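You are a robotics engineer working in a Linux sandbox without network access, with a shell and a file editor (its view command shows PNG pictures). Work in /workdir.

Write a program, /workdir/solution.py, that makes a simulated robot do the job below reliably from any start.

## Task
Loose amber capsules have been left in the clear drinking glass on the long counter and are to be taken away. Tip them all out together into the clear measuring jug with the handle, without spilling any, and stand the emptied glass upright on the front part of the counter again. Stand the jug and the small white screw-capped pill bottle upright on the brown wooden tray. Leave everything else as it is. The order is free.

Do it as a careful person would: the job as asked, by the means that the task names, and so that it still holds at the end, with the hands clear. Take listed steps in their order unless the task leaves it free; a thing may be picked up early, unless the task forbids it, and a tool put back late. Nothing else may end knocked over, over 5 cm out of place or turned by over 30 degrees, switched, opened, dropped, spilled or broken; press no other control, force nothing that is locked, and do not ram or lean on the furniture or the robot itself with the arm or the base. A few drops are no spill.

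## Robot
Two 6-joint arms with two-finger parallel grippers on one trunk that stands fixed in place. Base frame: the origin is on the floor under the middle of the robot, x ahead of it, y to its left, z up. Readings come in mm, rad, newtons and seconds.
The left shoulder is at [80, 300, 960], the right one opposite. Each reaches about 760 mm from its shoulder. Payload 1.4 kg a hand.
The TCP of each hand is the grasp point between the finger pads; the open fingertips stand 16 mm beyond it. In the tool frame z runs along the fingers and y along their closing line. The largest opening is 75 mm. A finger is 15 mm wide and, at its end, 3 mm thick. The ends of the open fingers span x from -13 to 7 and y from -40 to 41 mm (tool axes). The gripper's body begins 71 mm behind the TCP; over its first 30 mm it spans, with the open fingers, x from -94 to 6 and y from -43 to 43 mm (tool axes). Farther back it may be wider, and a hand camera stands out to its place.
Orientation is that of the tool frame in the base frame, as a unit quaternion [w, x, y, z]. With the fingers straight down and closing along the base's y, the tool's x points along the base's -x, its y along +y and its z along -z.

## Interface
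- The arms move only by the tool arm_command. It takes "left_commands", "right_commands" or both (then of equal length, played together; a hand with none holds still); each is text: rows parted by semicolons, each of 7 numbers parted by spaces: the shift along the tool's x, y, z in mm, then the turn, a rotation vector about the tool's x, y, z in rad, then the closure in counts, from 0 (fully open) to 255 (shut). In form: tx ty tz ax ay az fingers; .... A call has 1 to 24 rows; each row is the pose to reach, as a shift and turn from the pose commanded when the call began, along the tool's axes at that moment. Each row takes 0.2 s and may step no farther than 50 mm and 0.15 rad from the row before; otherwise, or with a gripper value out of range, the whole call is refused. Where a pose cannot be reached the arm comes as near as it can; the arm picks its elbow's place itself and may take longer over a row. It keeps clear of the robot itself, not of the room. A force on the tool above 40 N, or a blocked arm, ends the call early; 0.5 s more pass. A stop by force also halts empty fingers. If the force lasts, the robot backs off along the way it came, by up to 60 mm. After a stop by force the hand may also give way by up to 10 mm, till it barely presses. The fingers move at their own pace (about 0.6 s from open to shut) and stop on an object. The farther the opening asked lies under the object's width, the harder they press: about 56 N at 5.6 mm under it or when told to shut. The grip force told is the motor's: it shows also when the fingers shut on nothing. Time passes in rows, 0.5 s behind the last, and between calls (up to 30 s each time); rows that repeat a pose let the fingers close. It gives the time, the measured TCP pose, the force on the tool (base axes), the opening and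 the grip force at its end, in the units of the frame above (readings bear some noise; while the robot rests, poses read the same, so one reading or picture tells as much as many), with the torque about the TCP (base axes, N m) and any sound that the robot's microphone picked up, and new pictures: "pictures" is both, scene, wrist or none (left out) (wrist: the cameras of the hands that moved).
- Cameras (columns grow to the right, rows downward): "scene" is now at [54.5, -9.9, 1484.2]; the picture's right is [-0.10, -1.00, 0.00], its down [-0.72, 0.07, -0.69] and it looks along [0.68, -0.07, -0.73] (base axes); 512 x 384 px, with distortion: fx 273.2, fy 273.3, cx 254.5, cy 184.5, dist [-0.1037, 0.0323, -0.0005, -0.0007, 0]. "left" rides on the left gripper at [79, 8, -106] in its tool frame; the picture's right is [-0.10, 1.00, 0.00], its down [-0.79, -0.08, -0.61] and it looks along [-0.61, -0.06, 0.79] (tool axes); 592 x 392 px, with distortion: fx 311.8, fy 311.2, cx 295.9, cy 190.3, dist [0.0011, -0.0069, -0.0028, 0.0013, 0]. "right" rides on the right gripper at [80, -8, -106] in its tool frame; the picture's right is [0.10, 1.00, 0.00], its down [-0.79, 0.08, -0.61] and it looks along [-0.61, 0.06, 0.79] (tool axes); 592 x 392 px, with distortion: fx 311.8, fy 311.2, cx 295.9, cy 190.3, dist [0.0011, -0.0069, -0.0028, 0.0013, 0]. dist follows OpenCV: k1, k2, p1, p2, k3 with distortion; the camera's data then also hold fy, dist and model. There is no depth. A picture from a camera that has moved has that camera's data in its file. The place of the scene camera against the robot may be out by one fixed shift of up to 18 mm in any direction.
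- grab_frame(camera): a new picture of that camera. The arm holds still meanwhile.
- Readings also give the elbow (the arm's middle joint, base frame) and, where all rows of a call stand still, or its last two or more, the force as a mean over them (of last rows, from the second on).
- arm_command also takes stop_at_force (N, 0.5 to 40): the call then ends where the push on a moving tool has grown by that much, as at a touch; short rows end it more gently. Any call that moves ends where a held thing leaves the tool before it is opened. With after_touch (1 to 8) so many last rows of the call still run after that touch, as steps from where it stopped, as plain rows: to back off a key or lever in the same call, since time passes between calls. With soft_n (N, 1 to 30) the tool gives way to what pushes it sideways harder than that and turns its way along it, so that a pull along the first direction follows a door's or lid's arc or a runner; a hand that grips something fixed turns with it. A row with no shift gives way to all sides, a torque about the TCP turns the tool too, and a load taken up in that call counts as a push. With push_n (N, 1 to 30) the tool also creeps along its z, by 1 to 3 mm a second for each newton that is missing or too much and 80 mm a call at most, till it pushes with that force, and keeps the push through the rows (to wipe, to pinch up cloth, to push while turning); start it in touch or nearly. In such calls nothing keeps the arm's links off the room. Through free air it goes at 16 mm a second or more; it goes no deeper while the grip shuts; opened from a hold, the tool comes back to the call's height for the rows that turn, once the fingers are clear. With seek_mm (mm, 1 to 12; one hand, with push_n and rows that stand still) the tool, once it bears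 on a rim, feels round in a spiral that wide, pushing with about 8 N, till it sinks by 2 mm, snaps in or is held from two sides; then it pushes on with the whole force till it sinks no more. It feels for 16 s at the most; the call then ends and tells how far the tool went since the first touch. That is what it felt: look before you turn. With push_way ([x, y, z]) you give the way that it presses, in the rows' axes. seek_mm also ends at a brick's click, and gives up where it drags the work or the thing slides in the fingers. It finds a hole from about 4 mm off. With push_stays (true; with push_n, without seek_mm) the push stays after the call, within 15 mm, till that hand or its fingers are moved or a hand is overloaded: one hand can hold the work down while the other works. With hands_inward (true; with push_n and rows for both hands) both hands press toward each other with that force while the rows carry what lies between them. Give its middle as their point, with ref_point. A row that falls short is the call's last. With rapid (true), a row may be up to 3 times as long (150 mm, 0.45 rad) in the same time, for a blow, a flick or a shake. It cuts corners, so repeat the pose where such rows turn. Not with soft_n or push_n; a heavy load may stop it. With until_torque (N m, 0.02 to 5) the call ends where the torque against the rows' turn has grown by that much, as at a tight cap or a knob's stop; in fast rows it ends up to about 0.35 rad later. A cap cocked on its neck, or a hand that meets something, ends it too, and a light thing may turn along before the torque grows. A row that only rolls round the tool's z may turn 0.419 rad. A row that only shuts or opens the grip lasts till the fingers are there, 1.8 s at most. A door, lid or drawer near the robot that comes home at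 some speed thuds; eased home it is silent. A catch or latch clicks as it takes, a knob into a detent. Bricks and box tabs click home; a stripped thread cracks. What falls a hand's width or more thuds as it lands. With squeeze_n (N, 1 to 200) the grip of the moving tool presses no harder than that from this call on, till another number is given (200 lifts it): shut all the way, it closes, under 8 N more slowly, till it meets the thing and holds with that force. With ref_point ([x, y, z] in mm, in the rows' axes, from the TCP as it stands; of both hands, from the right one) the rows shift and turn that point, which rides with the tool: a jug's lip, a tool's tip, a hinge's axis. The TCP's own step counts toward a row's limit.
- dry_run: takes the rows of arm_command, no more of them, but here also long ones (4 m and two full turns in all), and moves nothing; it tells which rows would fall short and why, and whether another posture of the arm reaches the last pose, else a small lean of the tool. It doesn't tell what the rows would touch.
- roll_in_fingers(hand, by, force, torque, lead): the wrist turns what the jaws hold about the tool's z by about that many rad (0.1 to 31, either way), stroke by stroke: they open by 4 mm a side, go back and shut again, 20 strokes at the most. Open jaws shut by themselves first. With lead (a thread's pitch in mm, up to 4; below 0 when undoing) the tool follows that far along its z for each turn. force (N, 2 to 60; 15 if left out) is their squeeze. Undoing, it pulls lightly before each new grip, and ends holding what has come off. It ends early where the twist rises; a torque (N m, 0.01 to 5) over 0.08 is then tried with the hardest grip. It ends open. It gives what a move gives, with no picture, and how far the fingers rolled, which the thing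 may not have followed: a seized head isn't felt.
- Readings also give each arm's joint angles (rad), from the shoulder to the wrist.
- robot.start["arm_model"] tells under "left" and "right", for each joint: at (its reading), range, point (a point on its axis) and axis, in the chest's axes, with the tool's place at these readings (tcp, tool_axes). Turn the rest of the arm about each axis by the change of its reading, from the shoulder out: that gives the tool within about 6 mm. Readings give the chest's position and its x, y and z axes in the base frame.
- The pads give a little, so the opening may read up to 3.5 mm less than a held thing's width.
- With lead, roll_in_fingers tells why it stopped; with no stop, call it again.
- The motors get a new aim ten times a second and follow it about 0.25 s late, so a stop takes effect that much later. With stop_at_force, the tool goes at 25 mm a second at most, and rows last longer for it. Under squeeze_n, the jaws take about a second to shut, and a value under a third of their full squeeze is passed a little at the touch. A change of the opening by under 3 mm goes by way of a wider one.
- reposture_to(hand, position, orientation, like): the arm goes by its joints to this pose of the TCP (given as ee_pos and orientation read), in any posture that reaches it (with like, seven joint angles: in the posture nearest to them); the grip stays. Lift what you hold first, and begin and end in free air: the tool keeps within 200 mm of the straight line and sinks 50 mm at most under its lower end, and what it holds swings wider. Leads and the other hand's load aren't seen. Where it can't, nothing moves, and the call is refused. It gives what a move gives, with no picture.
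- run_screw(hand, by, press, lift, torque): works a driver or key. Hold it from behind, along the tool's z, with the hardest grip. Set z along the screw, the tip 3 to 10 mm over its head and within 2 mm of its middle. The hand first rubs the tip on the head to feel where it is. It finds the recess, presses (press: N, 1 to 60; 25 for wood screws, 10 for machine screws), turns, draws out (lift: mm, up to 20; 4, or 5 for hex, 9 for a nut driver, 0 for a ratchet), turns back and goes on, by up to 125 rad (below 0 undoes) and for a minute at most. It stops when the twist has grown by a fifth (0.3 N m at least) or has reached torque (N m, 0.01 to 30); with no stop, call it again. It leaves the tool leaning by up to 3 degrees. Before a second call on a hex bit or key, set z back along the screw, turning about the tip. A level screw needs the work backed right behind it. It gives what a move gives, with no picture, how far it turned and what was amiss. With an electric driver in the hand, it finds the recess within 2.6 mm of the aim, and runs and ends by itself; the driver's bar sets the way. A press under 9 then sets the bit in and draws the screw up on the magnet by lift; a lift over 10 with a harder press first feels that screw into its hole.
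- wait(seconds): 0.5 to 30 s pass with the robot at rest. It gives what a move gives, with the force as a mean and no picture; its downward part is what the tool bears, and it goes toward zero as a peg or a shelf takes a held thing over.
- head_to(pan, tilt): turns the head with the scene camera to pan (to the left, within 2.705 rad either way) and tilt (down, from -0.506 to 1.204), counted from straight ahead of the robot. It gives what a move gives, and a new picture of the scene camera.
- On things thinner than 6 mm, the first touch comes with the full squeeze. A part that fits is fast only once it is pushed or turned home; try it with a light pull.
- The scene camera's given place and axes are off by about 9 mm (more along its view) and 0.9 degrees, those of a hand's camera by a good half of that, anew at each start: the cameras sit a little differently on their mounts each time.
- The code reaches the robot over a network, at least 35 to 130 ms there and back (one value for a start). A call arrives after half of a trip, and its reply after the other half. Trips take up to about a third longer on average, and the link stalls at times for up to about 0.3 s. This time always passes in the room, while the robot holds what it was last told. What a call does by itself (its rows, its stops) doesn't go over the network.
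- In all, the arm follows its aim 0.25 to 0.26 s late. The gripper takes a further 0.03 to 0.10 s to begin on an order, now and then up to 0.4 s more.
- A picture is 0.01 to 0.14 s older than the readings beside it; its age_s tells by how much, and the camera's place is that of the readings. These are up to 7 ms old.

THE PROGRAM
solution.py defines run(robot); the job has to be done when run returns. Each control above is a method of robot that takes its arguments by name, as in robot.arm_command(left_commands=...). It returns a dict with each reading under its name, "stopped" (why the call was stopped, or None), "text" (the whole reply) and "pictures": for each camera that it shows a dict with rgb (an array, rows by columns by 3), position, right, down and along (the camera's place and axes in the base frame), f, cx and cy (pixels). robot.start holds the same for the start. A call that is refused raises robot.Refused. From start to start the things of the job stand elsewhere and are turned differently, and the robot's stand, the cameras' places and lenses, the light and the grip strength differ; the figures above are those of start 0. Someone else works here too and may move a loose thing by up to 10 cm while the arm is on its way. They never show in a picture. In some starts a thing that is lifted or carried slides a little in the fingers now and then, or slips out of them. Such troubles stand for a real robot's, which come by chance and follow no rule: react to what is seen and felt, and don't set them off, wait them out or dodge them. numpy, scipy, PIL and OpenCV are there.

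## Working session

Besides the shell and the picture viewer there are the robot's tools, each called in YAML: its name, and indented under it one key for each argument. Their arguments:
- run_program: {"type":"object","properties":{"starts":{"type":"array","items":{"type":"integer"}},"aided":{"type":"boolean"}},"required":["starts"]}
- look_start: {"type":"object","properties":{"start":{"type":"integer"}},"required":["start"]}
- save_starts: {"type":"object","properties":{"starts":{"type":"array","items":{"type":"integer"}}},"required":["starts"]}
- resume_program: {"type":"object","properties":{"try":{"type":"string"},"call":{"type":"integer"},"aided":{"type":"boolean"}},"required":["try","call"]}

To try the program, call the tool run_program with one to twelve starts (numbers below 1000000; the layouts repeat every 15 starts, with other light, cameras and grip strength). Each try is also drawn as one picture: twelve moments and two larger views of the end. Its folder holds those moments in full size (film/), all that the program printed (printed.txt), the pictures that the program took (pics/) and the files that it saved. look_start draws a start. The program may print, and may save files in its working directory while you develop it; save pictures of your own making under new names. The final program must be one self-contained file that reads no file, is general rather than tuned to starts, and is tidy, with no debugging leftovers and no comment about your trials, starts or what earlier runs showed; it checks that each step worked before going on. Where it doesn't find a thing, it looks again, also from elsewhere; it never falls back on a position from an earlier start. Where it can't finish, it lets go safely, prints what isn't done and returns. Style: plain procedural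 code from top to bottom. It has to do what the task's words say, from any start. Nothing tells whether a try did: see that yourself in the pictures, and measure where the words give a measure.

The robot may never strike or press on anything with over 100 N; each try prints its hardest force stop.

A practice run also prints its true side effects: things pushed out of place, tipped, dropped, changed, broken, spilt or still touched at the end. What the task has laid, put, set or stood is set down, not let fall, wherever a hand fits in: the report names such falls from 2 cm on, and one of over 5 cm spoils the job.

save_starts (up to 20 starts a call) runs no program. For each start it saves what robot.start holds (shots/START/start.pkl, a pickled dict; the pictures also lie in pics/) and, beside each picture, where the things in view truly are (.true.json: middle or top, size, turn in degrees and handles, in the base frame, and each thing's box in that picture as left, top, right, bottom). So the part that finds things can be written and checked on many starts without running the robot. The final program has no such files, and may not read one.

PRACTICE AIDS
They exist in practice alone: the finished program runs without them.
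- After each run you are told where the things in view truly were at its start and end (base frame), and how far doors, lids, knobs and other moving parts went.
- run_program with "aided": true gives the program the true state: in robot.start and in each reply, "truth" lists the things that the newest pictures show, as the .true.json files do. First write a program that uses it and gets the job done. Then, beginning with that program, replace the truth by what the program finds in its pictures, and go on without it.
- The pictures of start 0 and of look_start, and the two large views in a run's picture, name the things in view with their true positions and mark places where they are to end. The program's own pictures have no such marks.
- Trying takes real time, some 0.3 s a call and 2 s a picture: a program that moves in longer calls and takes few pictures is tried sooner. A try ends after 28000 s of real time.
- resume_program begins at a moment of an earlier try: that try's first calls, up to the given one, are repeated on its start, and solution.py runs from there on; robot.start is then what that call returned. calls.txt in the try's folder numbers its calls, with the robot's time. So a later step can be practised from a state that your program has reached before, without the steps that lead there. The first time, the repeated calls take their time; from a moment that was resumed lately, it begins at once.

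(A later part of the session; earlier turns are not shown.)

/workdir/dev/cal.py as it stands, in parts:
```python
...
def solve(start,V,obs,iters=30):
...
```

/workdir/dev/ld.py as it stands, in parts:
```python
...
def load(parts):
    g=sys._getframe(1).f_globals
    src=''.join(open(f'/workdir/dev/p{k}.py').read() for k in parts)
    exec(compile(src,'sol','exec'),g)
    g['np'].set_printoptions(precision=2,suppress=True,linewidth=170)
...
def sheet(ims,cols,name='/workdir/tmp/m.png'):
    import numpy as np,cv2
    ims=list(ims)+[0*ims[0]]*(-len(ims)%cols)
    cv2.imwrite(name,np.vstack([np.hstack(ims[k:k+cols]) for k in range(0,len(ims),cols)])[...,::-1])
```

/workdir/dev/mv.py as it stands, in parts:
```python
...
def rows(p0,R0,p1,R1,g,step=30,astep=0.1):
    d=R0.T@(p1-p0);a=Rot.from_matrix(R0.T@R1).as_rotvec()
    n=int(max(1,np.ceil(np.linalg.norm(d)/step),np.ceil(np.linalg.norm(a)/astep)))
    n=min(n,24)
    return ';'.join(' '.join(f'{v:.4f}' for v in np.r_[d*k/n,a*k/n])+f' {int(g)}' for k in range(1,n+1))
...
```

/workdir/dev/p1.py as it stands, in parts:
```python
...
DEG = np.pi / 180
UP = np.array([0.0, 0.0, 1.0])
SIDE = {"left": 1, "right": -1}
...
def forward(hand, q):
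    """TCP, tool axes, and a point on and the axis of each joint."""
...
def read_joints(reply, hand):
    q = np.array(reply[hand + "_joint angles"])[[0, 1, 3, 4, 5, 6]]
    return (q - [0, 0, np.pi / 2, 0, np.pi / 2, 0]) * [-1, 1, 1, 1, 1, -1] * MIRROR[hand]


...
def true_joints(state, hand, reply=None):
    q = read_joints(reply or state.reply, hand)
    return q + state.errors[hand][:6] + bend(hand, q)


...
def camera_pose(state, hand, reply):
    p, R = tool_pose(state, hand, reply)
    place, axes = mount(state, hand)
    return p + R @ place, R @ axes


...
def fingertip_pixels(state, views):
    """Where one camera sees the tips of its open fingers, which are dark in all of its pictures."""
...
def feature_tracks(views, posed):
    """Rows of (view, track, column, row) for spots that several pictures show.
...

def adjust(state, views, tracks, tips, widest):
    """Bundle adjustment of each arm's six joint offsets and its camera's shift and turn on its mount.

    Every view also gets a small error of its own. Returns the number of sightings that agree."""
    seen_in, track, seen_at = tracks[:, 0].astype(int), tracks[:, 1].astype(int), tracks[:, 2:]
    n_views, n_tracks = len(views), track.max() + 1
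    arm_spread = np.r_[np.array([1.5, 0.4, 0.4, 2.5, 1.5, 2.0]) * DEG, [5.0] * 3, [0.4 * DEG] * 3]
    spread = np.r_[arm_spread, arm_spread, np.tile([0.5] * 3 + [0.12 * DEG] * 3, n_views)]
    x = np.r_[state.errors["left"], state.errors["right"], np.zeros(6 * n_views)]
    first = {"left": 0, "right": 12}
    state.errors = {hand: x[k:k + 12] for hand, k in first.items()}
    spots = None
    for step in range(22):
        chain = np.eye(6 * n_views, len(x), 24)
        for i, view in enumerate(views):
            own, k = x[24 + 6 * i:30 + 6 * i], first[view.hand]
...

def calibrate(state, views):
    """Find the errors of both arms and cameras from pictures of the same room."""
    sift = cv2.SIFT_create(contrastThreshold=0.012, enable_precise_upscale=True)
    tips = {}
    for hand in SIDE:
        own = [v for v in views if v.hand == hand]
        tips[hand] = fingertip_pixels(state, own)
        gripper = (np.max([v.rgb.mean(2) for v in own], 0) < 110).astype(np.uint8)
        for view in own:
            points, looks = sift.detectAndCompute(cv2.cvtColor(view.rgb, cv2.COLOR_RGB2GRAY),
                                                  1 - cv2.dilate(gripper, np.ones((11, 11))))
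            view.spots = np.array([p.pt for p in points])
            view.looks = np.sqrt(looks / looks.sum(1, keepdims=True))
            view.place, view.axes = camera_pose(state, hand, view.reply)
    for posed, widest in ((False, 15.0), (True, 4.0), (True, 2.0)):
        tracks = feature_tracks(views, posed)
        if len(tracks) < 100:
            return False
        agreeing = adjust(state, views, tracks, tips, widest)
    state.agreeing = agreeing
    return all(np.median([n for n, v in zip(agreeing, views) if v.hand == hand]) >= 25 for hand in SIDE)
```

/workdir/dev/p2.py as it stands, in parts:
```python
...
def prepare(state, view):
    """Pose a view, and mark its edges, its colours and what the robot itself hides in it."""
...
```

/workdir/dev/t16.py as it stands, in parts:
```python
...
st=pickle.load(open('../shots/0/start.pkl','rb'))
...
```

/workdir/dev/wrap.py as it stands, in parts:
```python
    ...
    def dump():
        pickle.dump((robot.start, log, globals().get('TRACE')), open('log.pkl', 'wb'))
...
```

run_program:
  starts: [1,6]

```text
start 1: the program ran to its end; ended at 469 s after 219 calls; force stops 0; side effects: none; picture: runs/006_start1/film.png
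truly, at the start (base frame, mm): tooth glass middle [487.0, 202.0, 910.0], turned -168.0 degrees; measuring jug middle [482.0, 78.0, 932.0], turned -177.0 degrees; counter front top [490.0, 140.0, 860.0], turned -90.0 degrees; wooden tray middle [459.0, -234.0, 877.0], turned 84.0 degrees; pill bottle middle [561.0, 463.0, 908.0], turned 177.0 degrees; lid middle [561.0, 463.0, 950.0], turned 177.0 degrees; hairbrush middle [661.0, 370.0, 880.0], turned -85.0 degrees; counter top drawer middle [600.0, 140.0, 698.0], slid to 0.0 (shut 0.0, open 430.0); face cloth middle [690.0, -317.0, 871.0]; right counter door middle [390.0, -265.0, 477.0], turned to 0.0 degrees (shut 0.0, open 100.0)
truly, at the end (base frame, mm): tooth glass middle [473.0, 200.0, 910.0], turned -170.0 degrees; measuring jug middle [440.0, -333.0, 940.0], turned 177.0 degrees; counter front top [490.0, 140.0, 860.0], turned -90.0 degrees; wooden tray middle [459.0, -234.0, 877.0], turned 84.0 degrees; pill bottle middle [473.0, -159.0, 916.0], turned 109.0 degrees; lid middle [473.0, -159.0, 958.0], turned 109.0 degrees
truly, parts that move: counter top drawer slides from 0 (shut) to 430 (open) mm: 0 at the start, 0 to 0 on the way, 0 at the end; right counter door turns from 0 (shut) to 100 (open) degrees: 0 at the start, 0 to 0 on the way, 0 at the end; hair dryer switch slides from 0 (shut) to 14 (open) mm: -0 at the start, -0 to -0 on the way, -0 at the end; make-up mirror glass turns from -60 (shut) to 60 (open) degrees: -0 at the start, -0 to -0 on the way, -0 at the end
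real 826 s, cpu 105 s

start 6: the program crashed; ended at 2 s after 1 calls; force stops 0; side effects: none; picture: runs/006_start6/film.png
truly, at the start (base frame, mm): tooth glass middle [560.0, 193.0, 910.0], turned 105.0 degrees; measuring jug middle [531.0, 0.0, 932.0], turned -34.0 degrees; counter front top [540.0, 90.0, 860.0], turned -90.0 degrees; wooden tray middle [550.0, -337.0, 877.0], turned 99.0 degrees; pill bottle middle [547.0, 338.0, 908.0], turned -82.0 degrees; lid middle [547.0, 338.0, 950.0], turned -82.0 degrees; hairbrush middle [711.0, 320.0, 880.0], turned -85.0 degrees; face cloth middle [740.0, -367.0, 871.0]; counter top drawer middle [650.0, 90.0, 698.0], slid to 0.0 (shut 0.0, open 430.0); right counter door middle [440.0, -315.0, 477.0], turned to 0.0 degrees (shut 0.0, open 100.0); toothbrush middle [805.0, -195.0, 868.0], turned -84.0 degrees; comb middle [815.0, 210.0, 862.0], turned -98.0 degrees; sponge middle [750.0, -30.0, 876.0]
truly, at the end (base frame, mm): tooth glass middle [560.0, 193.0, 910.0], turned 105.0 degrees; measuring jug middle [531.0, 0.0, 932.0], turned -34.0 degrees; counter front top [540.0, 90.0, 860.0], turned -90.0 degrees; wooden tray middle [550.0, -337.0, 877.0], turned 99.0 degrees; pill bottle middle [547.0, 338.0, 908.0], turned -82.0 degrees; lid middle [547.0, 338.0, 950.0], turned -82.0 degrees; hairbrush middle [711.0, 320.0, 880.0], turned -85.0 degrees; face cloth middle [740.0, -367.0, 871.0]; toothbrush middle [805.0, -195.0, 868.0], turned -84.0 degrees
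truly, parts that move: counter top drawer slides from 0 (shut) to 430 (open) mm: 0 at the start, 0 to 0 on the way, 0 at the end; right counter door turns from 0 (shut) to 100 (open) degrees: 0 at the start, 0 to 0 on the way, 0 at the end
real 2 s, cpu 1 s
Traceback (most recent call last):
  File "solution.py", line 1293, in run
    _run(Rec())
    ~~~~^^^^^^^
  File "solution.py", line 1261, in run
    survey(robot, state)
    ~~~~~~^^^^^^^^^^^^^^
  File "solution.py", line 796, in survey
    follow(robot, state, {hand: straight(hand, q, shifted(hand, q, 130 * UP)) for hand, q in state.goal.items()})
    ~~~~~~^^^^^^^^^^^^^^^^^^^^^^^^^^^^^^^^^^^^^^^^^^^^^^^^^^^^^^^^^^^^^^^^^^^^^^^^^^^^^^^^^^^^^^^^^^^^^^^^^^^^^^^
  File "solution.py", line 681, in follow
    command(robot, state, {hand: motor_aims(state, hand, points[hand]) for hand in paths})
    ~~~~~~~^^^^^^^^^^^^^^^^^^^^^^^^^^^^^^^^^^^^^^^^^^^^^^^^^^^^^^^^^^^^^^^^^^^^^^^^^^^^^^^
  File "solution.py", line 657, in command
    raise Trouble(state.reply["stopped"] or "a move fell short")
<run_path>.Trouble: a move fell short
```

```bash
cd /workdir
cat runs/006_start1/notes.txt | cut -c1-170; ls runs/006_start1/pics | wc -l; cat runs/006_start6/calls.txt | cut -c1-300; python3 -c "
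import pickle;st,log,T=pickle.load(open('runs/006_start6/log.pkl','rb'));print(st['text'][:700]);print(log[0][2]['text'][:1200])"
```

```text
#27 handle 183.00 0.12 0.11
#28 counter [359.9   0.  856.6   0.    0.    0. ] [[ 1.8 -0.2  0.5  0.6 -1.   3.2] [ 2.1 -0.1  0.2 -3.1 -0.  -2.1]]
#31    tray [ 1.6  2.  -0.1] 0.90 0.53 other [ 0.  -0.1 -0.1] 0.90
#35    tray [-3.2  0.9 -0.4] 0.75 1.21 other [ 0. -0. -0.] 0.75
#39    tray [ 3.4 -0.4 -0.2] 0.75 1.96 other [-0.2 -0.   0.2] 0.75
#39 found tray [ 468.2 -217.9  855.8] 86.02
#39    jug [ 0.9  4.3 -1.3] 0.19 2.00 other [-0.  -0.1  0. ] 0.19
#39 handle 222.00 0.10 0.09
#42    jug [-2.  -5.3  1.7] 0.20 2.86 other [-0.  -0.1  0.1] 0.20
#42 handle 99.00 0.10 0.09
#45    jug [-0.3 -0.8  0.3] 0.22 3.74 other [-0.  0. -0.] 0.22
#45 handle 183.00 0.14 0.09
#45 found jug [493.7  91.4 856.3] 183.00
#45    bottle [ 1.9  4.6 -1.4] 0.22 1.05 other [ 0.7  1.9 -0.3] 0.22
#48    bottle [ 1.8 -1.6  2. ] 0.33 1.94 other [-0.1 -0.   0.2] 0.33
#48 found bottle [546.8 477.2 856.1] 0.00
#48    glass [-0.9  2.4 -3.6] 0.26 2.70 other [-1.7 -4.   0.6] 0.25
#48 found glass [479.7 217.9 852.3] 0.00
#48 pick glass left -11.07 [-11.1   5.5  49.4 -23.9  -0.    0. ] -2.76
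#55    jug [-1.2  3.4 -0.5] 0.24 1.64 other [-0.1  0.1 -0.2] 0.24
#55    bottle [-9.9 -6.   0.5] 0.38 0.76 other [-0.8 -3.1  1.4] 0.38
#55    glass [ 1.6 -3.5  1.9] 0.33 2.00 other [-0. -0.  0.] 0.33
#55   final [481.3 214.3 854.2] [ 1.6 -3.6  1.9]
#56   miss [-1.3  0.1 -1.5]
#57   miss [-0.8  0.2  0.2]
#58   width 68.30 58.40
#59   width 68.30 57.80
#62 hold glass [-11.1   0.4   0.5] [ 1.1 10.1] [0.34 0.37 0.32] 0.97
#69 hold glass [14.  -1.9 -1.6] [-5.2 -4.1] [0.33 0.38 0.37] 1.23
#69    jug [-1.  -1.6 -4.1] 0.03 1.06 other [ 52.  -60.3   3.3] 0.20
#74 hold glass [0.4 5.5 1.3] [ 2.4 -1.8] [0.31 0.31 0.27] 1.25
#74    jug [-2.4  3.9 -0.3] 0.25 1.17 other [-1.2 -1.7  1.8] 0.25
#74 pour [541.1  36.8 854.7] 
 [[-12.3  34.9 -35.5  44.  -39.9  31.4]
 [-15.4  31.6 -36.4  49.9 -24.2  45.1]
 [-23.4  29.1 -36.5  57.4   3.4  44.7]
 [-27.8  32.  -38.8  59.9  17.5  50.2]
 [-32.4  34.9 -38.1  59.3  31.6  55.1]
 [-33.3  39.6 -39.3  59.9  32.7  71.9]
 [-37.   42.  -40.4  59.8  44.6  75. ]
 [-40.3  45.1 -43.1  60.4  56.2  78.8]
 [-42.3  45.8 -41.3  56.9  62.1  94.2]
 [-44.2  44.5 -36.7  47.9  71.4 102.9]]
#91 hold glass [-4.2 -2.5  2.7] [-0.   1.4] [0.10 0.10 0.07] 1.00
#91 left in glass [0.00 1.61]
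#91 put glass left [458.6 213.1 856.6] -12.31 [-13.4   1.1  52.1 -21.4   0.9   2.2] -0.18
#98 hold glass [-3.4 -2.9  3.2] [1.3 0.5] [0.19 0.21 0.21] 0.90
#98    jug [ 3.6 -4.8  2.6] 0.14 0.80 other [-2.9 -1.4 -1. ] 0.15
#101   down [ 3.7 -0.5  2.8] [-1.30 -0.30 1.00]
#106    tray [-3.8 -0.2  0.1] 0.90 0.58 other [ 0.4  5.2 -0.1] 0.86
#110    tray [-0.1 -0.1  0.3] 0.72 1.20 other [-0.1 -0.1  0.2] 0.72
#113    tray [ 3.2 -2.4 -0.5] 0.72 1.66 other [0.1 2.3 0.2] 0.71
#113 found tray [ 467.4 -220.6  855.7] 85.68
#113    jug [-0.9  4.4 -3.2] 0.16 0.62 other [-0.3 -0.9 -0.7] 0.18
#116    jug [-0.8 -1.1  1.6] 0.23 1.56 other [ 0.1 -0.2 -0.8] 0.23
#116 handle 213.00 0.18 0.09
#116 found jug [543.   35.3 855.7] 213.00
#116    bottle [ 8.6  5.5 -3.1] 0.33 1.06 other [ 0.2  0.6 -0.1] 0.33
#119    bottle [1.3 0.9 0. ] 0.40 1.92 other [-0.  0.  0.] 0.40
#119 found bottle [546.8 477.6 853.5] 0.00
#119    glass [ 4.3 -0.6 -1.8] 0.20 2.39 other [0.  0.  0.2] 0.20
#119 found glass [466.6 212.  854.7] -1.39
#119 pick jug right 24.77 [ 43.6  40.2 -26.   24.2 -15.    7. ] -0.37
#125    jug [-1.4 -0.8  0.1] 0.20 1.25 other [ 1.9  1.4 -0.4] 0.19
#125    bottle [-3.6  2.7  0.2] 0.27 0.89 other [-0.2 -0.2  0.1] 0.27
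#125    glass [-2.8 -2.   2.8] 0.22 1.42 other [-0.5 -0.3  0.1] 0.22
#125   final [541.6  34.6 855.8] [-1.4 -0.7  0.1]
#128   miss [-1.5 -0.9 -1.8]
#131   miss [-2.  -0.8 -1.7]
#132   width 7.70 57.50
#133   width 7.70 57.70
#136 hold jug [ 2.6 -0.6  2.5] [-1.9  1.1] [0.16 0.16 0.16] 0.89
#136 put jug right [ 459.9 -320.2  861.7] -2.89 [ 8.  -4.  30.7 12.1 -8.5  3.2] -0.00
#145 hold jug [-5.1 -1.1 -0.9] [-0.6  0.7] [0.17 0.18 0.18] 0.99
#149   down [ 1.6 -1.9  1.5] [1.40 0.70 4.20]
#155    tray [ 0.3  0.3 -0.6] 0.84 0.52 other [-0.2  0.3  0.1] 0.84
#158    tray [-3.1 -2.5  1.9] 0.75 1.14 other [-0.2 -0.3  0.2] 0.75
#161    tray [0.3 2.3 0.5] 0.74 1.78 other [ 0.1 -0.  -0.1] 0.74
#161 found tray [ 464.9 -220.6  857.6] 85.91
#161    jug [5.3 3.7 1.1] 0.21 1.98 other [-3.8 -1.1  0.8] 0.21
#161 handle 51.00 0.12 0.12
#164    jug [-1.4  0.2  0.4] 0.21 2.94 other [-0.4 -0.4  0.2] 0.20
#164 handle 180.00 0.15 0.10
#164 found jug [ 465.4 -318.2  864. ] 180.00
#164    bottle [ 1.9 -1.7 -0.7] 0.32 0.89 other [ 1.1  2.4 -0.5] 0.32
#167    bottle [ 0.2 -1.8  0.8] 0.37 1.70 other [-0. -0.  0.] 0.37
#167 found bottle [545.3 476.7 853.7] 0.00
#167    glass [ 0.  -2.  -1.5] 0.16 1.00 other [-0.3 -0.2  0.2] 0.16
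#170    glass [ 1.2  3.  -1.1] 0.19 1.79 other [0.1 0.1 0.2] 0.19
#170 found glass [465.  210.9 854.9] -1.39
#170 pick bottle left 20.01 [20.  24.2 17.4 -3.5 -0.   0. ] -0.48
#177    bottle [-7.5 -2.1  0.8] 0.26 1.71 other [-0.1  0.   0.3] 0.26
#177   final [537.8 474.7 854.6] [-7.5 -2.1  0.8]
#178   miss [-1.1  0.9  0.4]
#179   miss [-1.   1.1  1. ]
#180   width 50.00 58.20
#181   width 50.00 58.20
#184 hold bottle [-0.2  1.2  4.6] [-1.4  1.4] [0.19 0.15 0.18] 0.68
#184 put bottle left [ 470.5 -141.5  863.6] -47.08 [-47.3  41.9 -12.9   9.5   0.2   0.5] 0.00
#195 hold bottle [ 8.9 -2.  -1.6] [-4.9 -2.8] [0.26 0.25 0.25] 0.73
#195    tray [-0.2  0.6  3.4] 0.47 0.69 other [  1.1 -13.7  -3.1] 0.40
#195    jug [-0.8 -0.4  4.6] 0.18 0.91 other [-114.2   32.2   -5.5] 0.13
#199   down [ 5.7 -4.7  6.1] [0.50 -1.30 2.00]
#207    tray [-0.4  0.7  0.6] 0.80 0.84 other [ 0.1 -0.1 -0.1] 0.79
#210    tray [ 0.2  0.9 -0.1] 0.80 1.49 other [-0.  -0.  -0.1] 0.80
#210 found tray [ 465.9 -220.4  856.6] 85.83
#210    jug [-2.  -0.7 -3.4] 0.17 1.97 other [ 2.1  1.5 -1.3] 0.17
#210 handle 180.00 0.16 0.12
#214    jug [ 1.5  1.3 -0.8] 0.22 3.01 other [-0. -0.  0.] 0.22
#214 handle 180.00 0.16 0.07
#214 found jug [ 464.1 -318.   864.3] 180.00
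#214    bottle [1.4 0.1 1.3] 0.49 2.62 other [-0.2 -0.4 -0.9] 0.49
#214 found bottle [ 476.7 -145.4  863.9] -68.35
#214    glass [-2.9 -5.8  1.9] 0.18 0.54 other [-0.3 -0.7  0.1] 0.18
#217    glass [ 4.5  8.4 -0.2] 0.18 1.60 other [-0.7  0.5 -3.2] 0.21
#217 found glass [466.6 213.4 856.6] -1.39
130
1 2.0 s arm_command
time_s: 0.0
left_ee_pos: [397.2, 302.5, 886.7]
left_orientation: [0.001, 0.0, 1.0, 0.003]
left_wrist_force: [-0.2, 0.7, -0.1]
left_moment: [-0.03, 0.01, -0.02]
left_opening: 74.8
left_grasp_force: 0.1
left_joint angles: [-0.003, 0.464, 0.0, 1.623, 1.052, 1.576, -0.003]
left_elbow: [198.8, 301.9, 1197.5]
right_ee_pos: [398.6, -301.9, 885.6]
right_orientation: [0.003, -0.003, 1.0, -0.004]
right_wrist_force: [-0.7, -0.1, 0.2]
right_moment: [-0.02, 0.0, 0.04]
right_opening: 75.4
right_grasp_force: 0.2
right_joint angles: [-0.002, 0.464, 0.0, 1.627, 1.044, 1.576, -0.005]
right_elbow: [196.8, -296.9, 1195.1]
chest position: [0.0, -0.2, 959.9]
chest axes: [[1.0, 0.0, 0.0], [0.0, 1.0, 0.0], [0.0, 0.
time_s: 2.0
left_ee_pos: [395.5, 302.5, 1011.4]
left_orientation: [0.005, 0.0, 1.0, 0.003]
left_wrist_force: [-5.3, 1.2, -2.9]
left_moment: [-0.01, -0.02, -0.04]
left_opening: 74.8
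left_grasp_force: 0.0
left_joint angles: [-0.003, 0.431, 0.0, 1.171, 1.529, 1.576, -0.003]
left_elbow: [188.7, 300.0, 1200.7]
left hand out of reach, approached as far as the arm can: row 7 (row 7: joint 4 at its end (1 is at the shoulder); short by 8.0 mm and 0.0 rad)
right_ee_pos: [396.4, -301.5, 1012.4]
right_orientation: [0.009, -0.003, 1.0, -0.003]
right_wrist_force: [-5.6, -0.1, -2.5]
right_moment: [0.0, -0.01, -0.02]
right_opening: 75.4
right_grasp_force: 0.0
right_joint angles: [0.0, 0.429, 0.0, 1.168, 1.527, 1.578, -0.005]
right_elbow: [188.9, -302.2, 1198.6]
right hand out of reach, approached as far as the arm can: row 7 (row 7: joint 4 at its end (1 is at the shoulder); short by 5.0 mm and 0.0 rad)
left joints allow a turn about the tool's z of: [2.094, -2.094]
right joints allow a turn about the tool's z of: [2.094, -2.094]
chest position: [0.0, -0.2, 959.9]
chest axes: [[1.0, 0.0, 0.0], [0.0, 1.0, 0.0], [0.0, 0.0, 1.0]]
head pan, tilt: [-0.075, 0.89]
```

View /workdir/runs/006_start1/film.png

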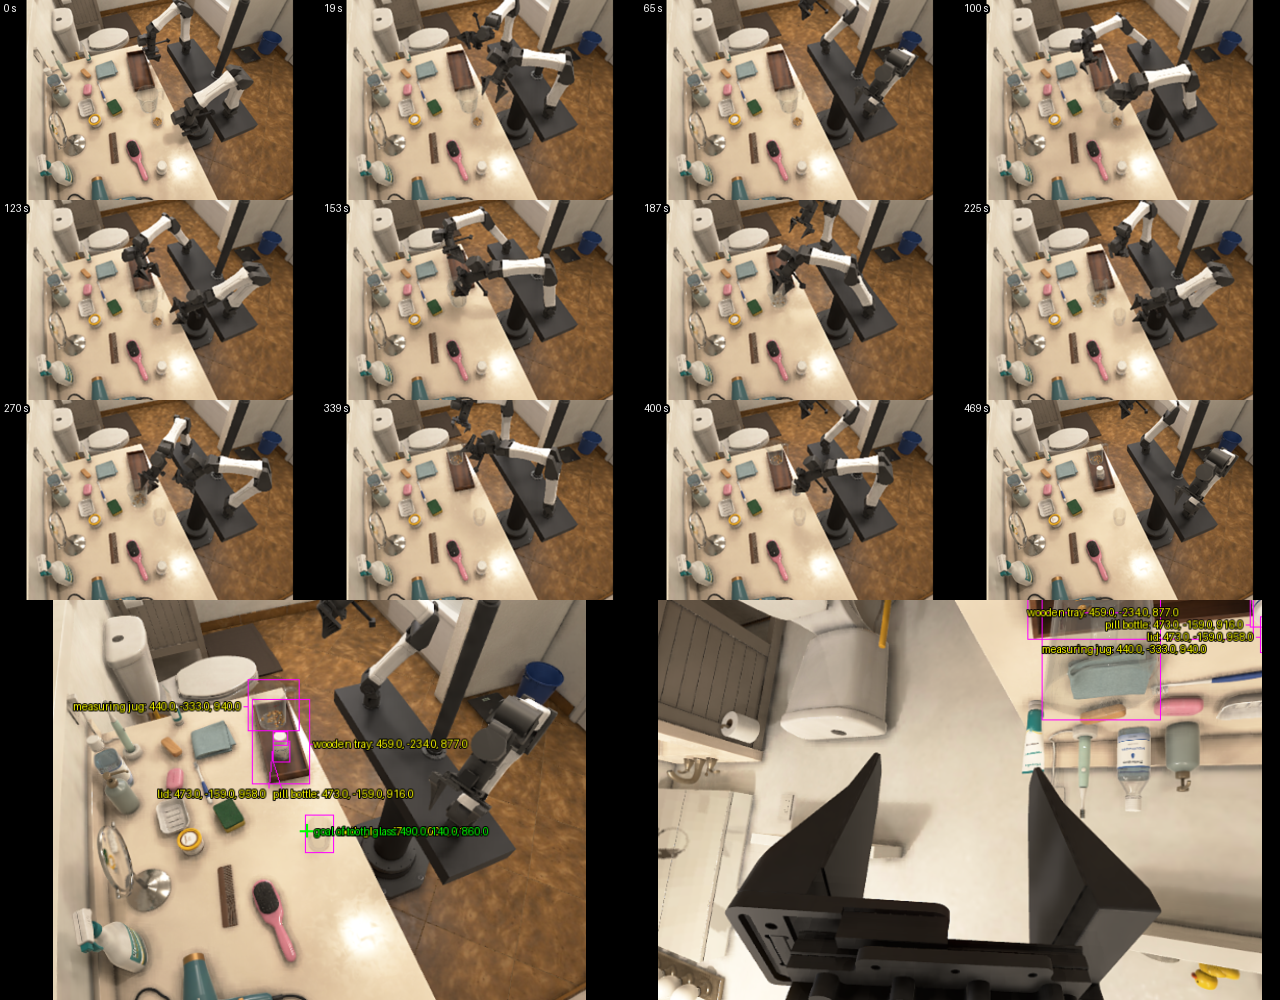

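```bash
cd /workdir/dev; cat >> ld.py <<'E'
def replay(g,run):
    """state and views of a logged try; view.call is the call number"""
    import numpy as np
    st,log,T=pickle.load(open(f'/workdir/runs/{run}/log.pkl','rb'))
    S=g['new_state'](st);V=[];r=st
    if T: S.errors=T['errors'];S.counter=T['counter']
    for k,(n,kw,x) in enumerate(log):
        if 'time_s' in x and 'left_opening' in x: r={a:b for a,b in x.items() if a!='pictures'}
        for h in ('left','right'):
            if h in x.get('pictures',{}):
                v=g['new_view'](h,x['pictures'][h],r);v.call=k+1;v.place,v.axes=g['camera_pose'](S,h,r);V.append(v)
    return S,V,log
def label(im,t):
    import cv2
    im=im.copy();cv2.putText(im,t,(4,16),0,.55,(255,0,0),2);return im
E
python3 - <<'E'
from ld import *
load('1234')
S,V,log=replay(globals(),'006_start1')
print([(v.call,v.hand[0]) for v in V])
pick=[v for v in V if v.call in (54,55,61,62,73,74,79,80,85,86,90,91,124,125,135,136,144,145,194,195)]
sheet([label(cv2.resize(v.rgb[::-1,::-1],None,fx=.72,fy=.72,interpolation=cv2.INTER_AREA),f'{v.call} {v.hand}') for v in pick],4)
E
```

```text
[(6, 'l'), (7, 'r'), (10, 'l'), (11, 'r'), (14, 'l'), (15, 'r'), (18, 'l'), (19, 'r'), (22, 'l'), (23, 'r'), (26, 'l'), (27, 'r'), (31, 'r'), (35, 'r'), (39, 'r'), (42, 'l'), (45, 'r'), (48, 'l'), (54, 'l'), (55, 'r'), (61, 'l'), (62, 'r'), (68, 'l'), (69, 'r'), (73, 'l'), (74, 'r'), (79, 'l'), (80, 'r'), (85, 'l'), (86, 'r'), (90, 'l'), (91, 'r'), (97, 'l'), (98, 'r'), (106, 'r'), (110, 'r'), (113, 'r'), (116, 'l'), (119, 'l'), (124, 'r'), (125, 'l'), (135, 'r'), (136, 'l'), (144, 'r'), (145, 'l'), (155, 'r'), (158, 'r'), (161, 'r'), (164, 'r'), (167, 'l'), (170, 'l'), (176, 'l'), (177, 'r'), (183, 'l'), (184, 'r'), (194, 'l'), (195, 'r'), (204, 'r'), (207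, 'r'), (210, 'r'), (214, 'r'), (217, 'l')]
```

View /workdir/tmp/m.png

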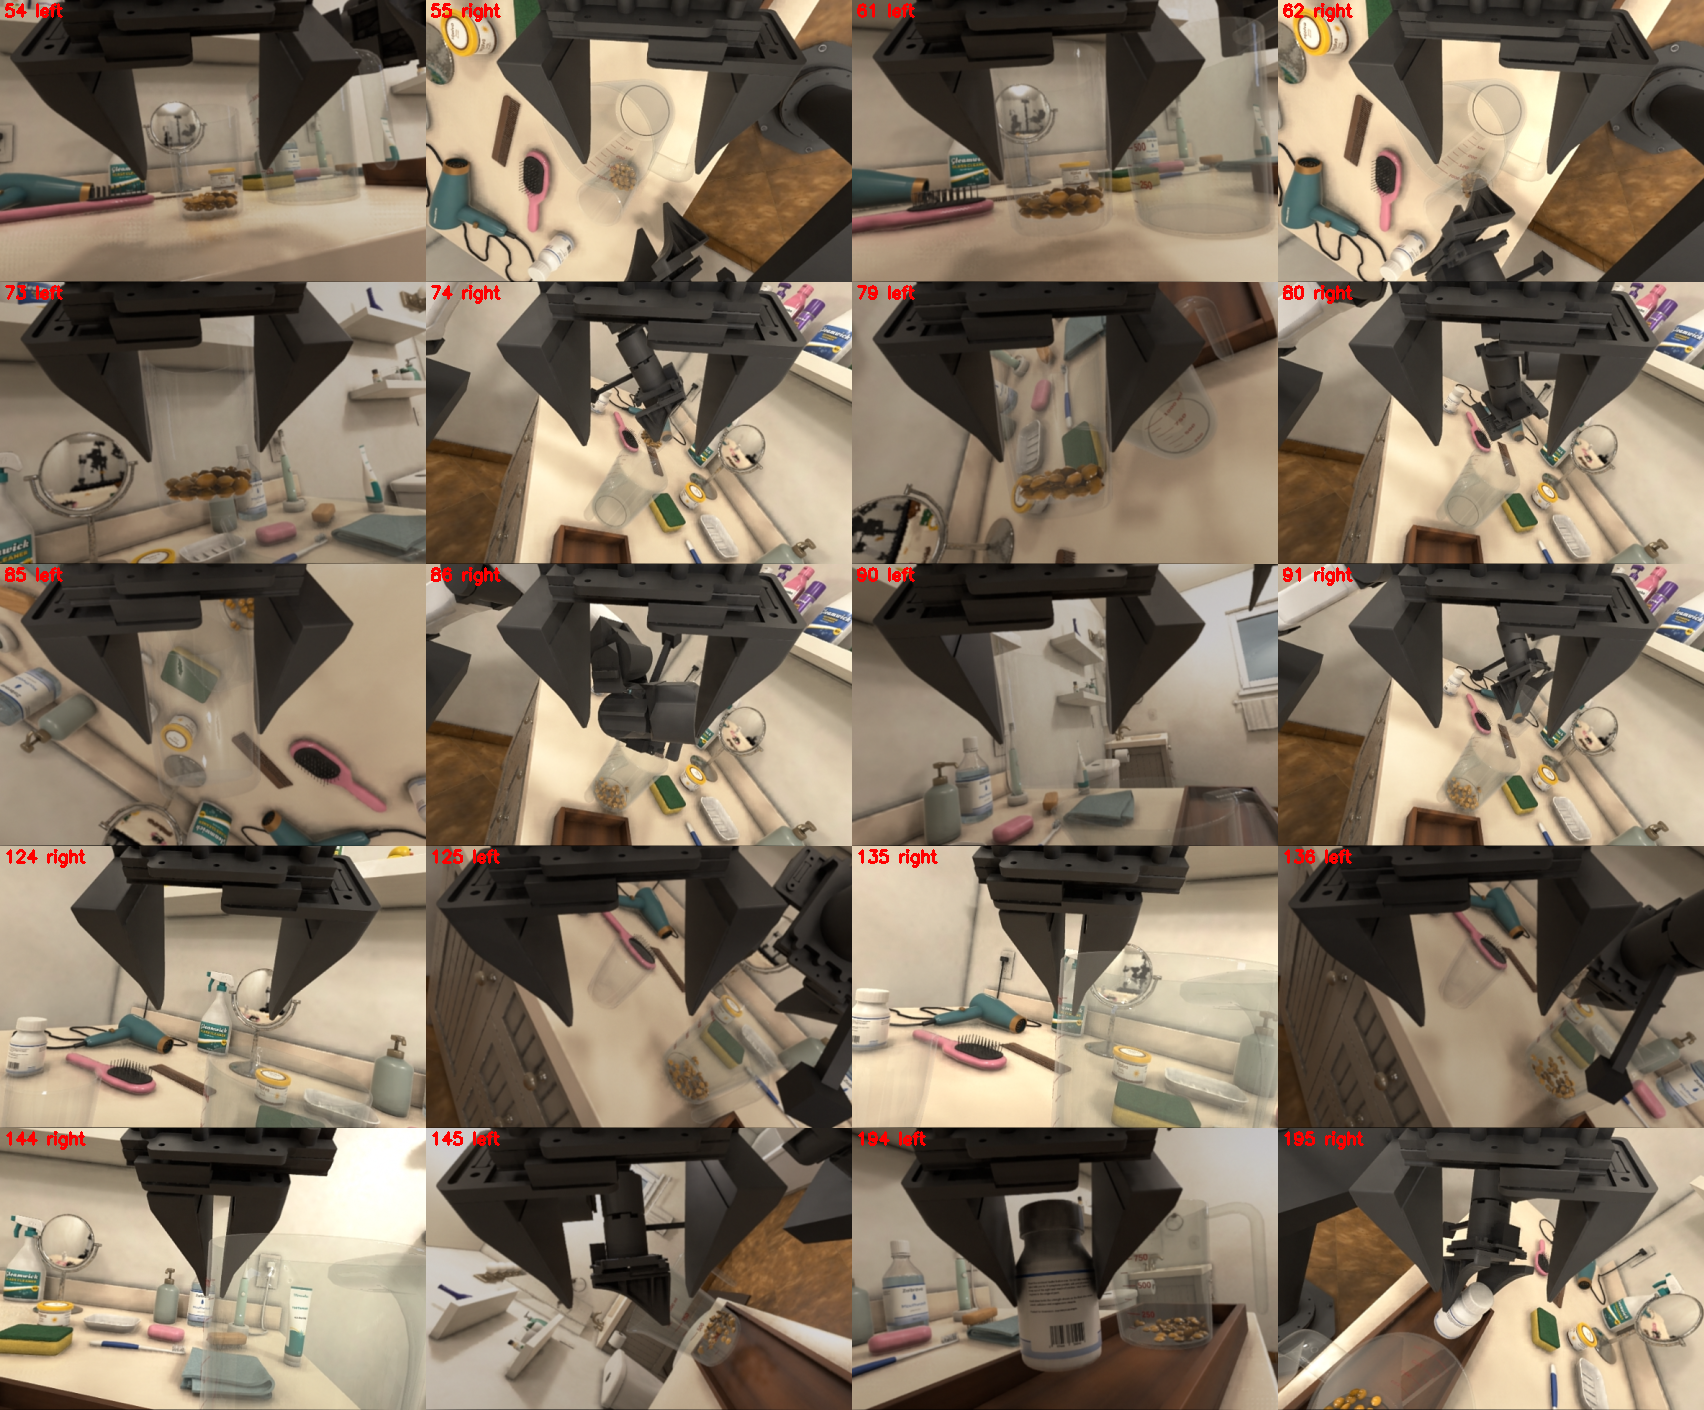

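```bash
cd /workdir/dev; cat > t17.py <<'E'
from ld import *
load('1234')
import copy
u=np.r_[[1/DEG]*6,1,1,1,[1/DEG]*3]
S,V,log=replay(globals(),sys.argv[1])
E0=copy.deepcopy(S.errors)
for h in SIDE:print(E0[h]*u)
sift = cv2.SIFT_create(contrastThreshold=0.012, enable_precise_upscale=True)
tips={h:fingertip_pixels(S,[v for v in V[:12] if v.hand==h]) for h in SIDE}
for v in V:
    prepare(S,v);pts,looks=sift.detectAndCompute(cv2.cvtColor(v.rgb,cv2.COLOR_RGB2GRAY),(v.edges[0][...,2]>0).astype(np.uint8))
    v.spots=np.array([p.pt for p in pts]);v.looks=np.sqrt(looks/looks.sum(1,keepdims=True));del v.edges,v.colours
for w in (4.,2.):
    t=time.time();tr=feature_tracks(V,True);ag=adjust(S,V,tr,tips,w);print(time.time()-t)
for h in SIDE:print(S.errors[h]*u)
S0=copy.copy(S);S0.errors=E0
for v,n in zip(V,ag):
    a=camera_pose(S,v.hand,v.reply);b=camera_pose(S0,v.hand,v.reply)
    print(v.call,v.hand[0],int(n),(true_joints(S,v.hand,v.reply)/DEG).round().astype(int),'own',(v.place-a[0]).round(1),(Rotation.from_matrix(v.axes@a[1].T).as_rotvec()/DEG).round(2),'survey',(v.place-b[0]).round(1),(Rotation.from_matrix(v.axes@b[1].T).as_rotvec()/DEG).round(1))
pickle.dump((S.errors,tr,tips,[(v.place,v.axes) for v in V]),open('../tmp/full_%s.pkl'%sys.argv[1],'wb'))
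E
timeout 570 python3 t17.py 006_start1 | awk 'NR<8 || NR%2==0'
```

```text
[ 1.79 -0.24  0.49  0.63 -0.95  3.21 -3.36 -5.42 -2.67 -0.19 -0.16  0.31]
[ 2.14 -0.05  0.24 -3.14 -0.01 -2.1   5.23  0.49 -9.61  0.1   0.03 -0.26]
31.157912254333496
27.79400610923767
[ 1.61 -0.04  0.54  0.19 -0.94  3.45 -2.74 -5.63 -3.69 -0.25 -0.11  0.24]
[  1.48  -0.05  -0.1   -2.76  -0.01  -2.03   6.13   0.35 -10.38   0.07   0.01  -0.28]
6 l 114 [ 21 -15   1  80 -16  18] own [-0.3 -0.1 -0.2] [-0.16  0.04  0.02] survey [ 0.8  0.7 -0.5] [ 0.1 -0.1 -0.3]
7 r 120 [-19 -15   0  77  15 -17] own [-0.   0.1  0. ] [-0.06  0.03  0.08] survey [-2.8 -1.   1.6] [ 0.   0.  -0.6]
11 r 97 [ -24   20  -30   77   40 -102] own [-0.1 -0.1  0.1] [ 0.01 -0.02  0.05] survey [-3.8 -5.4  1.5] [ 0.1  0.1 -0.6]
15 r 126 [   7  -25  -15   67  -20 -102] own [ 0.1 -0.1  0.3] [ 0.1  -0.17 -0.05] survey [-3.2 -2.7  1.8] [ 0.1 -0.1 -0.7]
19 r 150 [ 37   0   5  52 -52 -87] own [0.1 0.  0.2] [ 0.11  0.01 -0.05] survey [ 0.1 -3.8  2.7] [ 0.1  0.1 -0.7]
23 r 81 [ 32   0 -10  77 -15  28] own [-0.1  0.3  0. ] [-0.01  0.15  0.23] survey [-0.3 -1.8  1.7] [ 0.   0.2 -0.4]
27 r 88 [ 12  25 -21  43  60  88] own [ 0.   0.5 -0.2] [-0.05 -0.05  0.18] survey [ 1.1 -3.7  2.2] [-0.1  0.  -0.5]
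35 r 270 [ 61  24   9  80 -59 -89] own [ 0.1 -0.1 -0. ] [-0.02  0.17 -0.31] survey [ 3.5 -2.3  2.5] [-0.   0.2 -1. ]
42 l 96 [ -7  20 -16  66 -35 -47] own [ 0.4  0.3 -0. ] [ 0.1  -0.09  0.26] survey [ 0.5 -0.3 -0.9] [ 0.2 -0.3 -0.1]
48 l 47 [ 39  19  -3  53 -45 -83] own [-0.1 -0.4  0.2] [ 0.   -0.15 -0.13] survey [ 0.2 -1.1 -0.3] [ 0.2 -0.3 -0.5]
55 r 285 [ 23  40 -30  60  60  96] own [ 0.4 -0.2 -0. ] [-0.14 -0.07 -0.17] survey [ 3.2 -4.7  2.6] [-0.2 -0.  -0.9]
62 r 285 [ 23  40 -30  60  60  96] own [ 0.2 -0.3  0.2] [-0.09 -0.1  -0.1 ] survey [ 3.1 -4.8  2.8] [-0.1 -0.1 -0.8]
69 r 67 [  5  42 -41  79  62  24] own [-0.1  0.3 -0.1] [-0.1   0.03  0.23] survey [-0.2 -4.   2. ] [-0.1  0.1 -0.5]
74 r 341 [ 31   1 -30  82  -4 -44] own [-0.1  0.1 -0.1] [ 0.11  0.04 -0.1 ] survey [-1.3 -4.1  1.2] [ 0.1  0.1 -0.8]
80 r 348 [ 31   1 -30  82  -4 -44] own [ 0.2  0.2 -0.2] [ 0.11  0.05 -0.04] survey [-1.  -4.   1.1] [ 0.1  0.1 -0.7]
86 r 315 [ 32   1 -30  82  -4 -44] own [-0.2 -0.1 -0.3] [ 0.09  0.04 -0.14] survey [-1.4 -4.3  1. ] [ 0.1  0.1 -0.8]
91 r 325 [ 32   1 -30  82  -4 -44] own [-0.3  0.1  0.2] [ 0.12 -0.06 -0.13] survey [-1.5 -4.2  1.5] [ 0.2  0.  -0.8]
98 r 126 [ 48  34 -45  68   6 -53] own [ 0.6 -0.   0.4] [-0.01 -0.17 -0.24] survey [ 2.9 -5.7  2.1] [-0.  -0.1 -0.9]
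110 r 71 [  2   6   1  74  12 -14] own [-0.  -0.1  0.1] [-0.11  0.14  0.25] survey [-1.5 -2.7  2.2] [-0.1  0.2 -0.4]
116 l 101 [  0  21 -18  73 -48 -82] own [-0.3 -0.   0.1] [ 0.06 -0.02 -0.12] survey [-0.2 -0.8 -0.5] [ 0.1 -0.3 -0.5]
124 r 125 [ 45  31 -28  36 -16   8] own [ 0.3  0.1 -0.7] [0.05 0.11 0.02] survey [ 2.3 -4.1  0.5] [ 0.1  0.1 -0.6]
135 r 111 [ 43  42 -38  38 -14   7] own [-0.3 -0.1 -0.1] [0.16 0.07 0.27] survey [ 1.9 -4.7  1.2] [ 0.2  0.1 -0.4]
144 r 115 [ 7 -5 21 23 -9  3] own [ 0.1  0.4 -0. ] [0.11 0.04 0.2 ] survey [-0.8 -2.6  1.2] [ 0.2  0.1 -0.5]
155 r 227 [-4 -9 14 65 35  5] own [-0.   0.3  0.4] [-0.09  0.04  0.14] survey [-1.2 -1.6  2.3] [-0.   0.1 -0.5]
161 r 100 [ 38 -27  31  69 -21  87] own [-0.4  0.2 -0.2] [ 0.05  0.21 -0.09] survey [ 0.8 -0.1  1.7] [ 0.   0.2 -0.8]
167 l 89 [  7  22 -26  44  26  62] own [-0.2 -0.1  0.7] [-0.15 -0.31 -0.22] survey [ 0.8 -1.   0.2] [ 0.1 -0.4 -0.4]
176 l 96 [20  8 31 -2  0  0] own [ 0.2 -1.   0.3] [ 0.03 -0.26 -0.16] survey [ 0.2 -1.7 -0.6] [ 0.3 -0.3 -0.4]
183 l 106 [20 20 14  6  0  0] own [-0.3 -0.1 -0.4] [-0.06  0.02 -0.01] survey [-0.1 -0.8 -1.5] [ 0.2 -0.1 -0.2]
194 l 61 [-47  40 -20  17   0   1] own [-0.  -0.1  0. ] [0.11 0.03 0.12] survey [-0.9 -0.9 -1.5] [ 0.1 -0.2 -0.1]
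204 r 210 [-4 -9 13 66 35  5] own [ 0.3  0.1 -0.4] [-0.06 -0.05  0.13] survey [-0.9 -1.8  1.5] [-0.  -0.  -0.6]
210 r 189 [-18 -23  18  71  17 -81] own [ 0.1 -0.4  0.3] [-0.08  0.05  0.09] survey [-3.  -3.   2.1] [-0.   0.1 -0.6]
217 l 200 [-36   0   5  48  35  52] own [ 0.  -0.9 -0.1] [-0.15 -0.12 -0.21] survey [ 0.3 -2.1 -0.4] [-0.1 -0.3 -0.5]
```

```bash
cd /workdir/dev; cat > t18.py <<'E'
from ld import *
load('1234')
src=open('p1.py').read();src=src[src.index('def adjust'):src.index('def calibrate')].replace('[0.5] * 3 + [0.12 * DEG] * 3','[0.8] * 3 + [0.4 * DEG] * 3');exec(src)
run=sys.argv[1]
S,V,log=replay(globals(),run)
S.errors,tr,tips,P=pickle.load(open('../tmp/full_%s.pkl'%run,'rb'))
ag=adjust(S,V,tr,tips,3.)
way={h:np.zeros(6) for h in SIDE};last={h:None for h in SIDE};W={}
for k,(n,kw,r) in enumerate(log):
    if 'left_opening' in r:
        for h in SIDE:
            q=read_joints(r,h)
            if last[h] is not None: way[h]=np.clip(way[h]+(q-last[h])/(.15*DEG),-1,1)
            last[h]=q
    W[k+1]={h:way[h].copy() for h in SIDE}
def torque(hand,q):
    p, R, points, axes = forward(hand, q)
    centres = np.vstack([(points[:-1] + points[1:]) / 2, p + R @ [-44, 0, -100],p+R@[87,0,-112]])
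    weights = np.outer([0, 1.5, 1.0, 0.5, 0.4, 0.55,.05], -9.81 * UP)
    return np.array([np.cross(centres[j:] - points[j], weights[j:]).sum(0) @ axes[j] / 1000 for j in range(6)])
for h in SIDE:
    A=[];B=[];rows=[]
    for v,n in zip(V,ag):
        if v.hand!=h or n<40: continue
        q=true_joints(S,h,v.reply);p,R,pts,ax=forward(h,q);a=camera_pose(S,h,v.reply)
        J=np.vstack([np.cross(ax,a[0]-pts).T/250,ax.T]);e=np.r_[(v.place-a[0])/250,Rotation.from_matrix(v.axes@a[1].T).as_rotvec()]/DEG
        T=torque(h,q);w=W[v.call][h]
        A.append(np.c_[J,J*w,J*np.tanh(T/.03),J*T,np.r_[R,0*R],np.r_[0*R,R],np.eye(6)]);B.append(e)
        rows.append((v.call,np.linalg.solve(J.T@J+.02*np.eye(6),J.T@e),w,T))
    A=np.vstack(A);B=np.concatenate(B)
    for name,cols in(('none',[]),('way',range(6,12)),('sign',range(12,18)),('T',range(18,24)),('way+sign',range(6,18)),('all',range(6,24))):
        c=list(range(6))+list(range(24,36))+list(cols);x=np.linalg.solve(A[:,c].T@A[:,c]+.05*np.eye(len(c)),A[:,c].T@B);r=(B-A[:,c]@x).reshape(-1,6)
        print(h,name,'rms pos %.2f rot %.3f'%(r[:,:3].std()*250*DEG,r[:,3:].std()),x[18:])
E
python3 t18.py 006_start1
```

```text
left none rms pos 0.48 rot 0.150 []
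left way rms pos 0.43 rot 0.121 [-0.11 -0.03 -0.01 -0.01 -0.06 -0.03]
left sign rms pos 0.48 rot 0.145 [ 0.    0.02 -0.02  0.05  0.03  0.08]
left T rms pos 0.47 rot 0.148 [ 0.    0.    0.   -0.03  0.14  0.54]
left way+sign rms pos 0.44 rot 0.118 [-0.11 -0.03 -0.   -0.01 -0.03 -0.03  0.    0.08 -0.1   0.06  0.04  0.06]
left all rms pos 0.44 rot 0.116 [-0.11 -0.04 -0.   -0.01 -0.04 -0.03  0.    0.06 -0.05  0.07  0.05  0.06  0.    0.   -0.01 -0.08 -0.05 -0.01]
right none rms pos 0.39 rot 0.143 []
right way rms pos 0.41 rot 0.116 [-0.07 -0.01 -0.    0.03 -0.07 -0.05]
right sign rms pos 0.40 rot 0.130 [ 0.    0.01 -0.02 -0.07  0.1   0.03]
right T rms pos 0.42 rot 0.116 [ 0.   -0.    0.03 -0.23  0.57  0.3 ]
right way+sign rms pos 0.41 rot 0.103 [-0.07 -0.01 -0.01  0.03  0.03 -0.06  0.    0.04 -0.03 -0.09  0.14 -0.02]
right all rms pos 0.43 rot 0.087 [-0.07 -0.   -0.02  0.    0.03 -0.06  0.    0.08 -0.13 -0.    0.08  0.    0.   -0.01  0.02 -0.24  0.33 -0.15]
```

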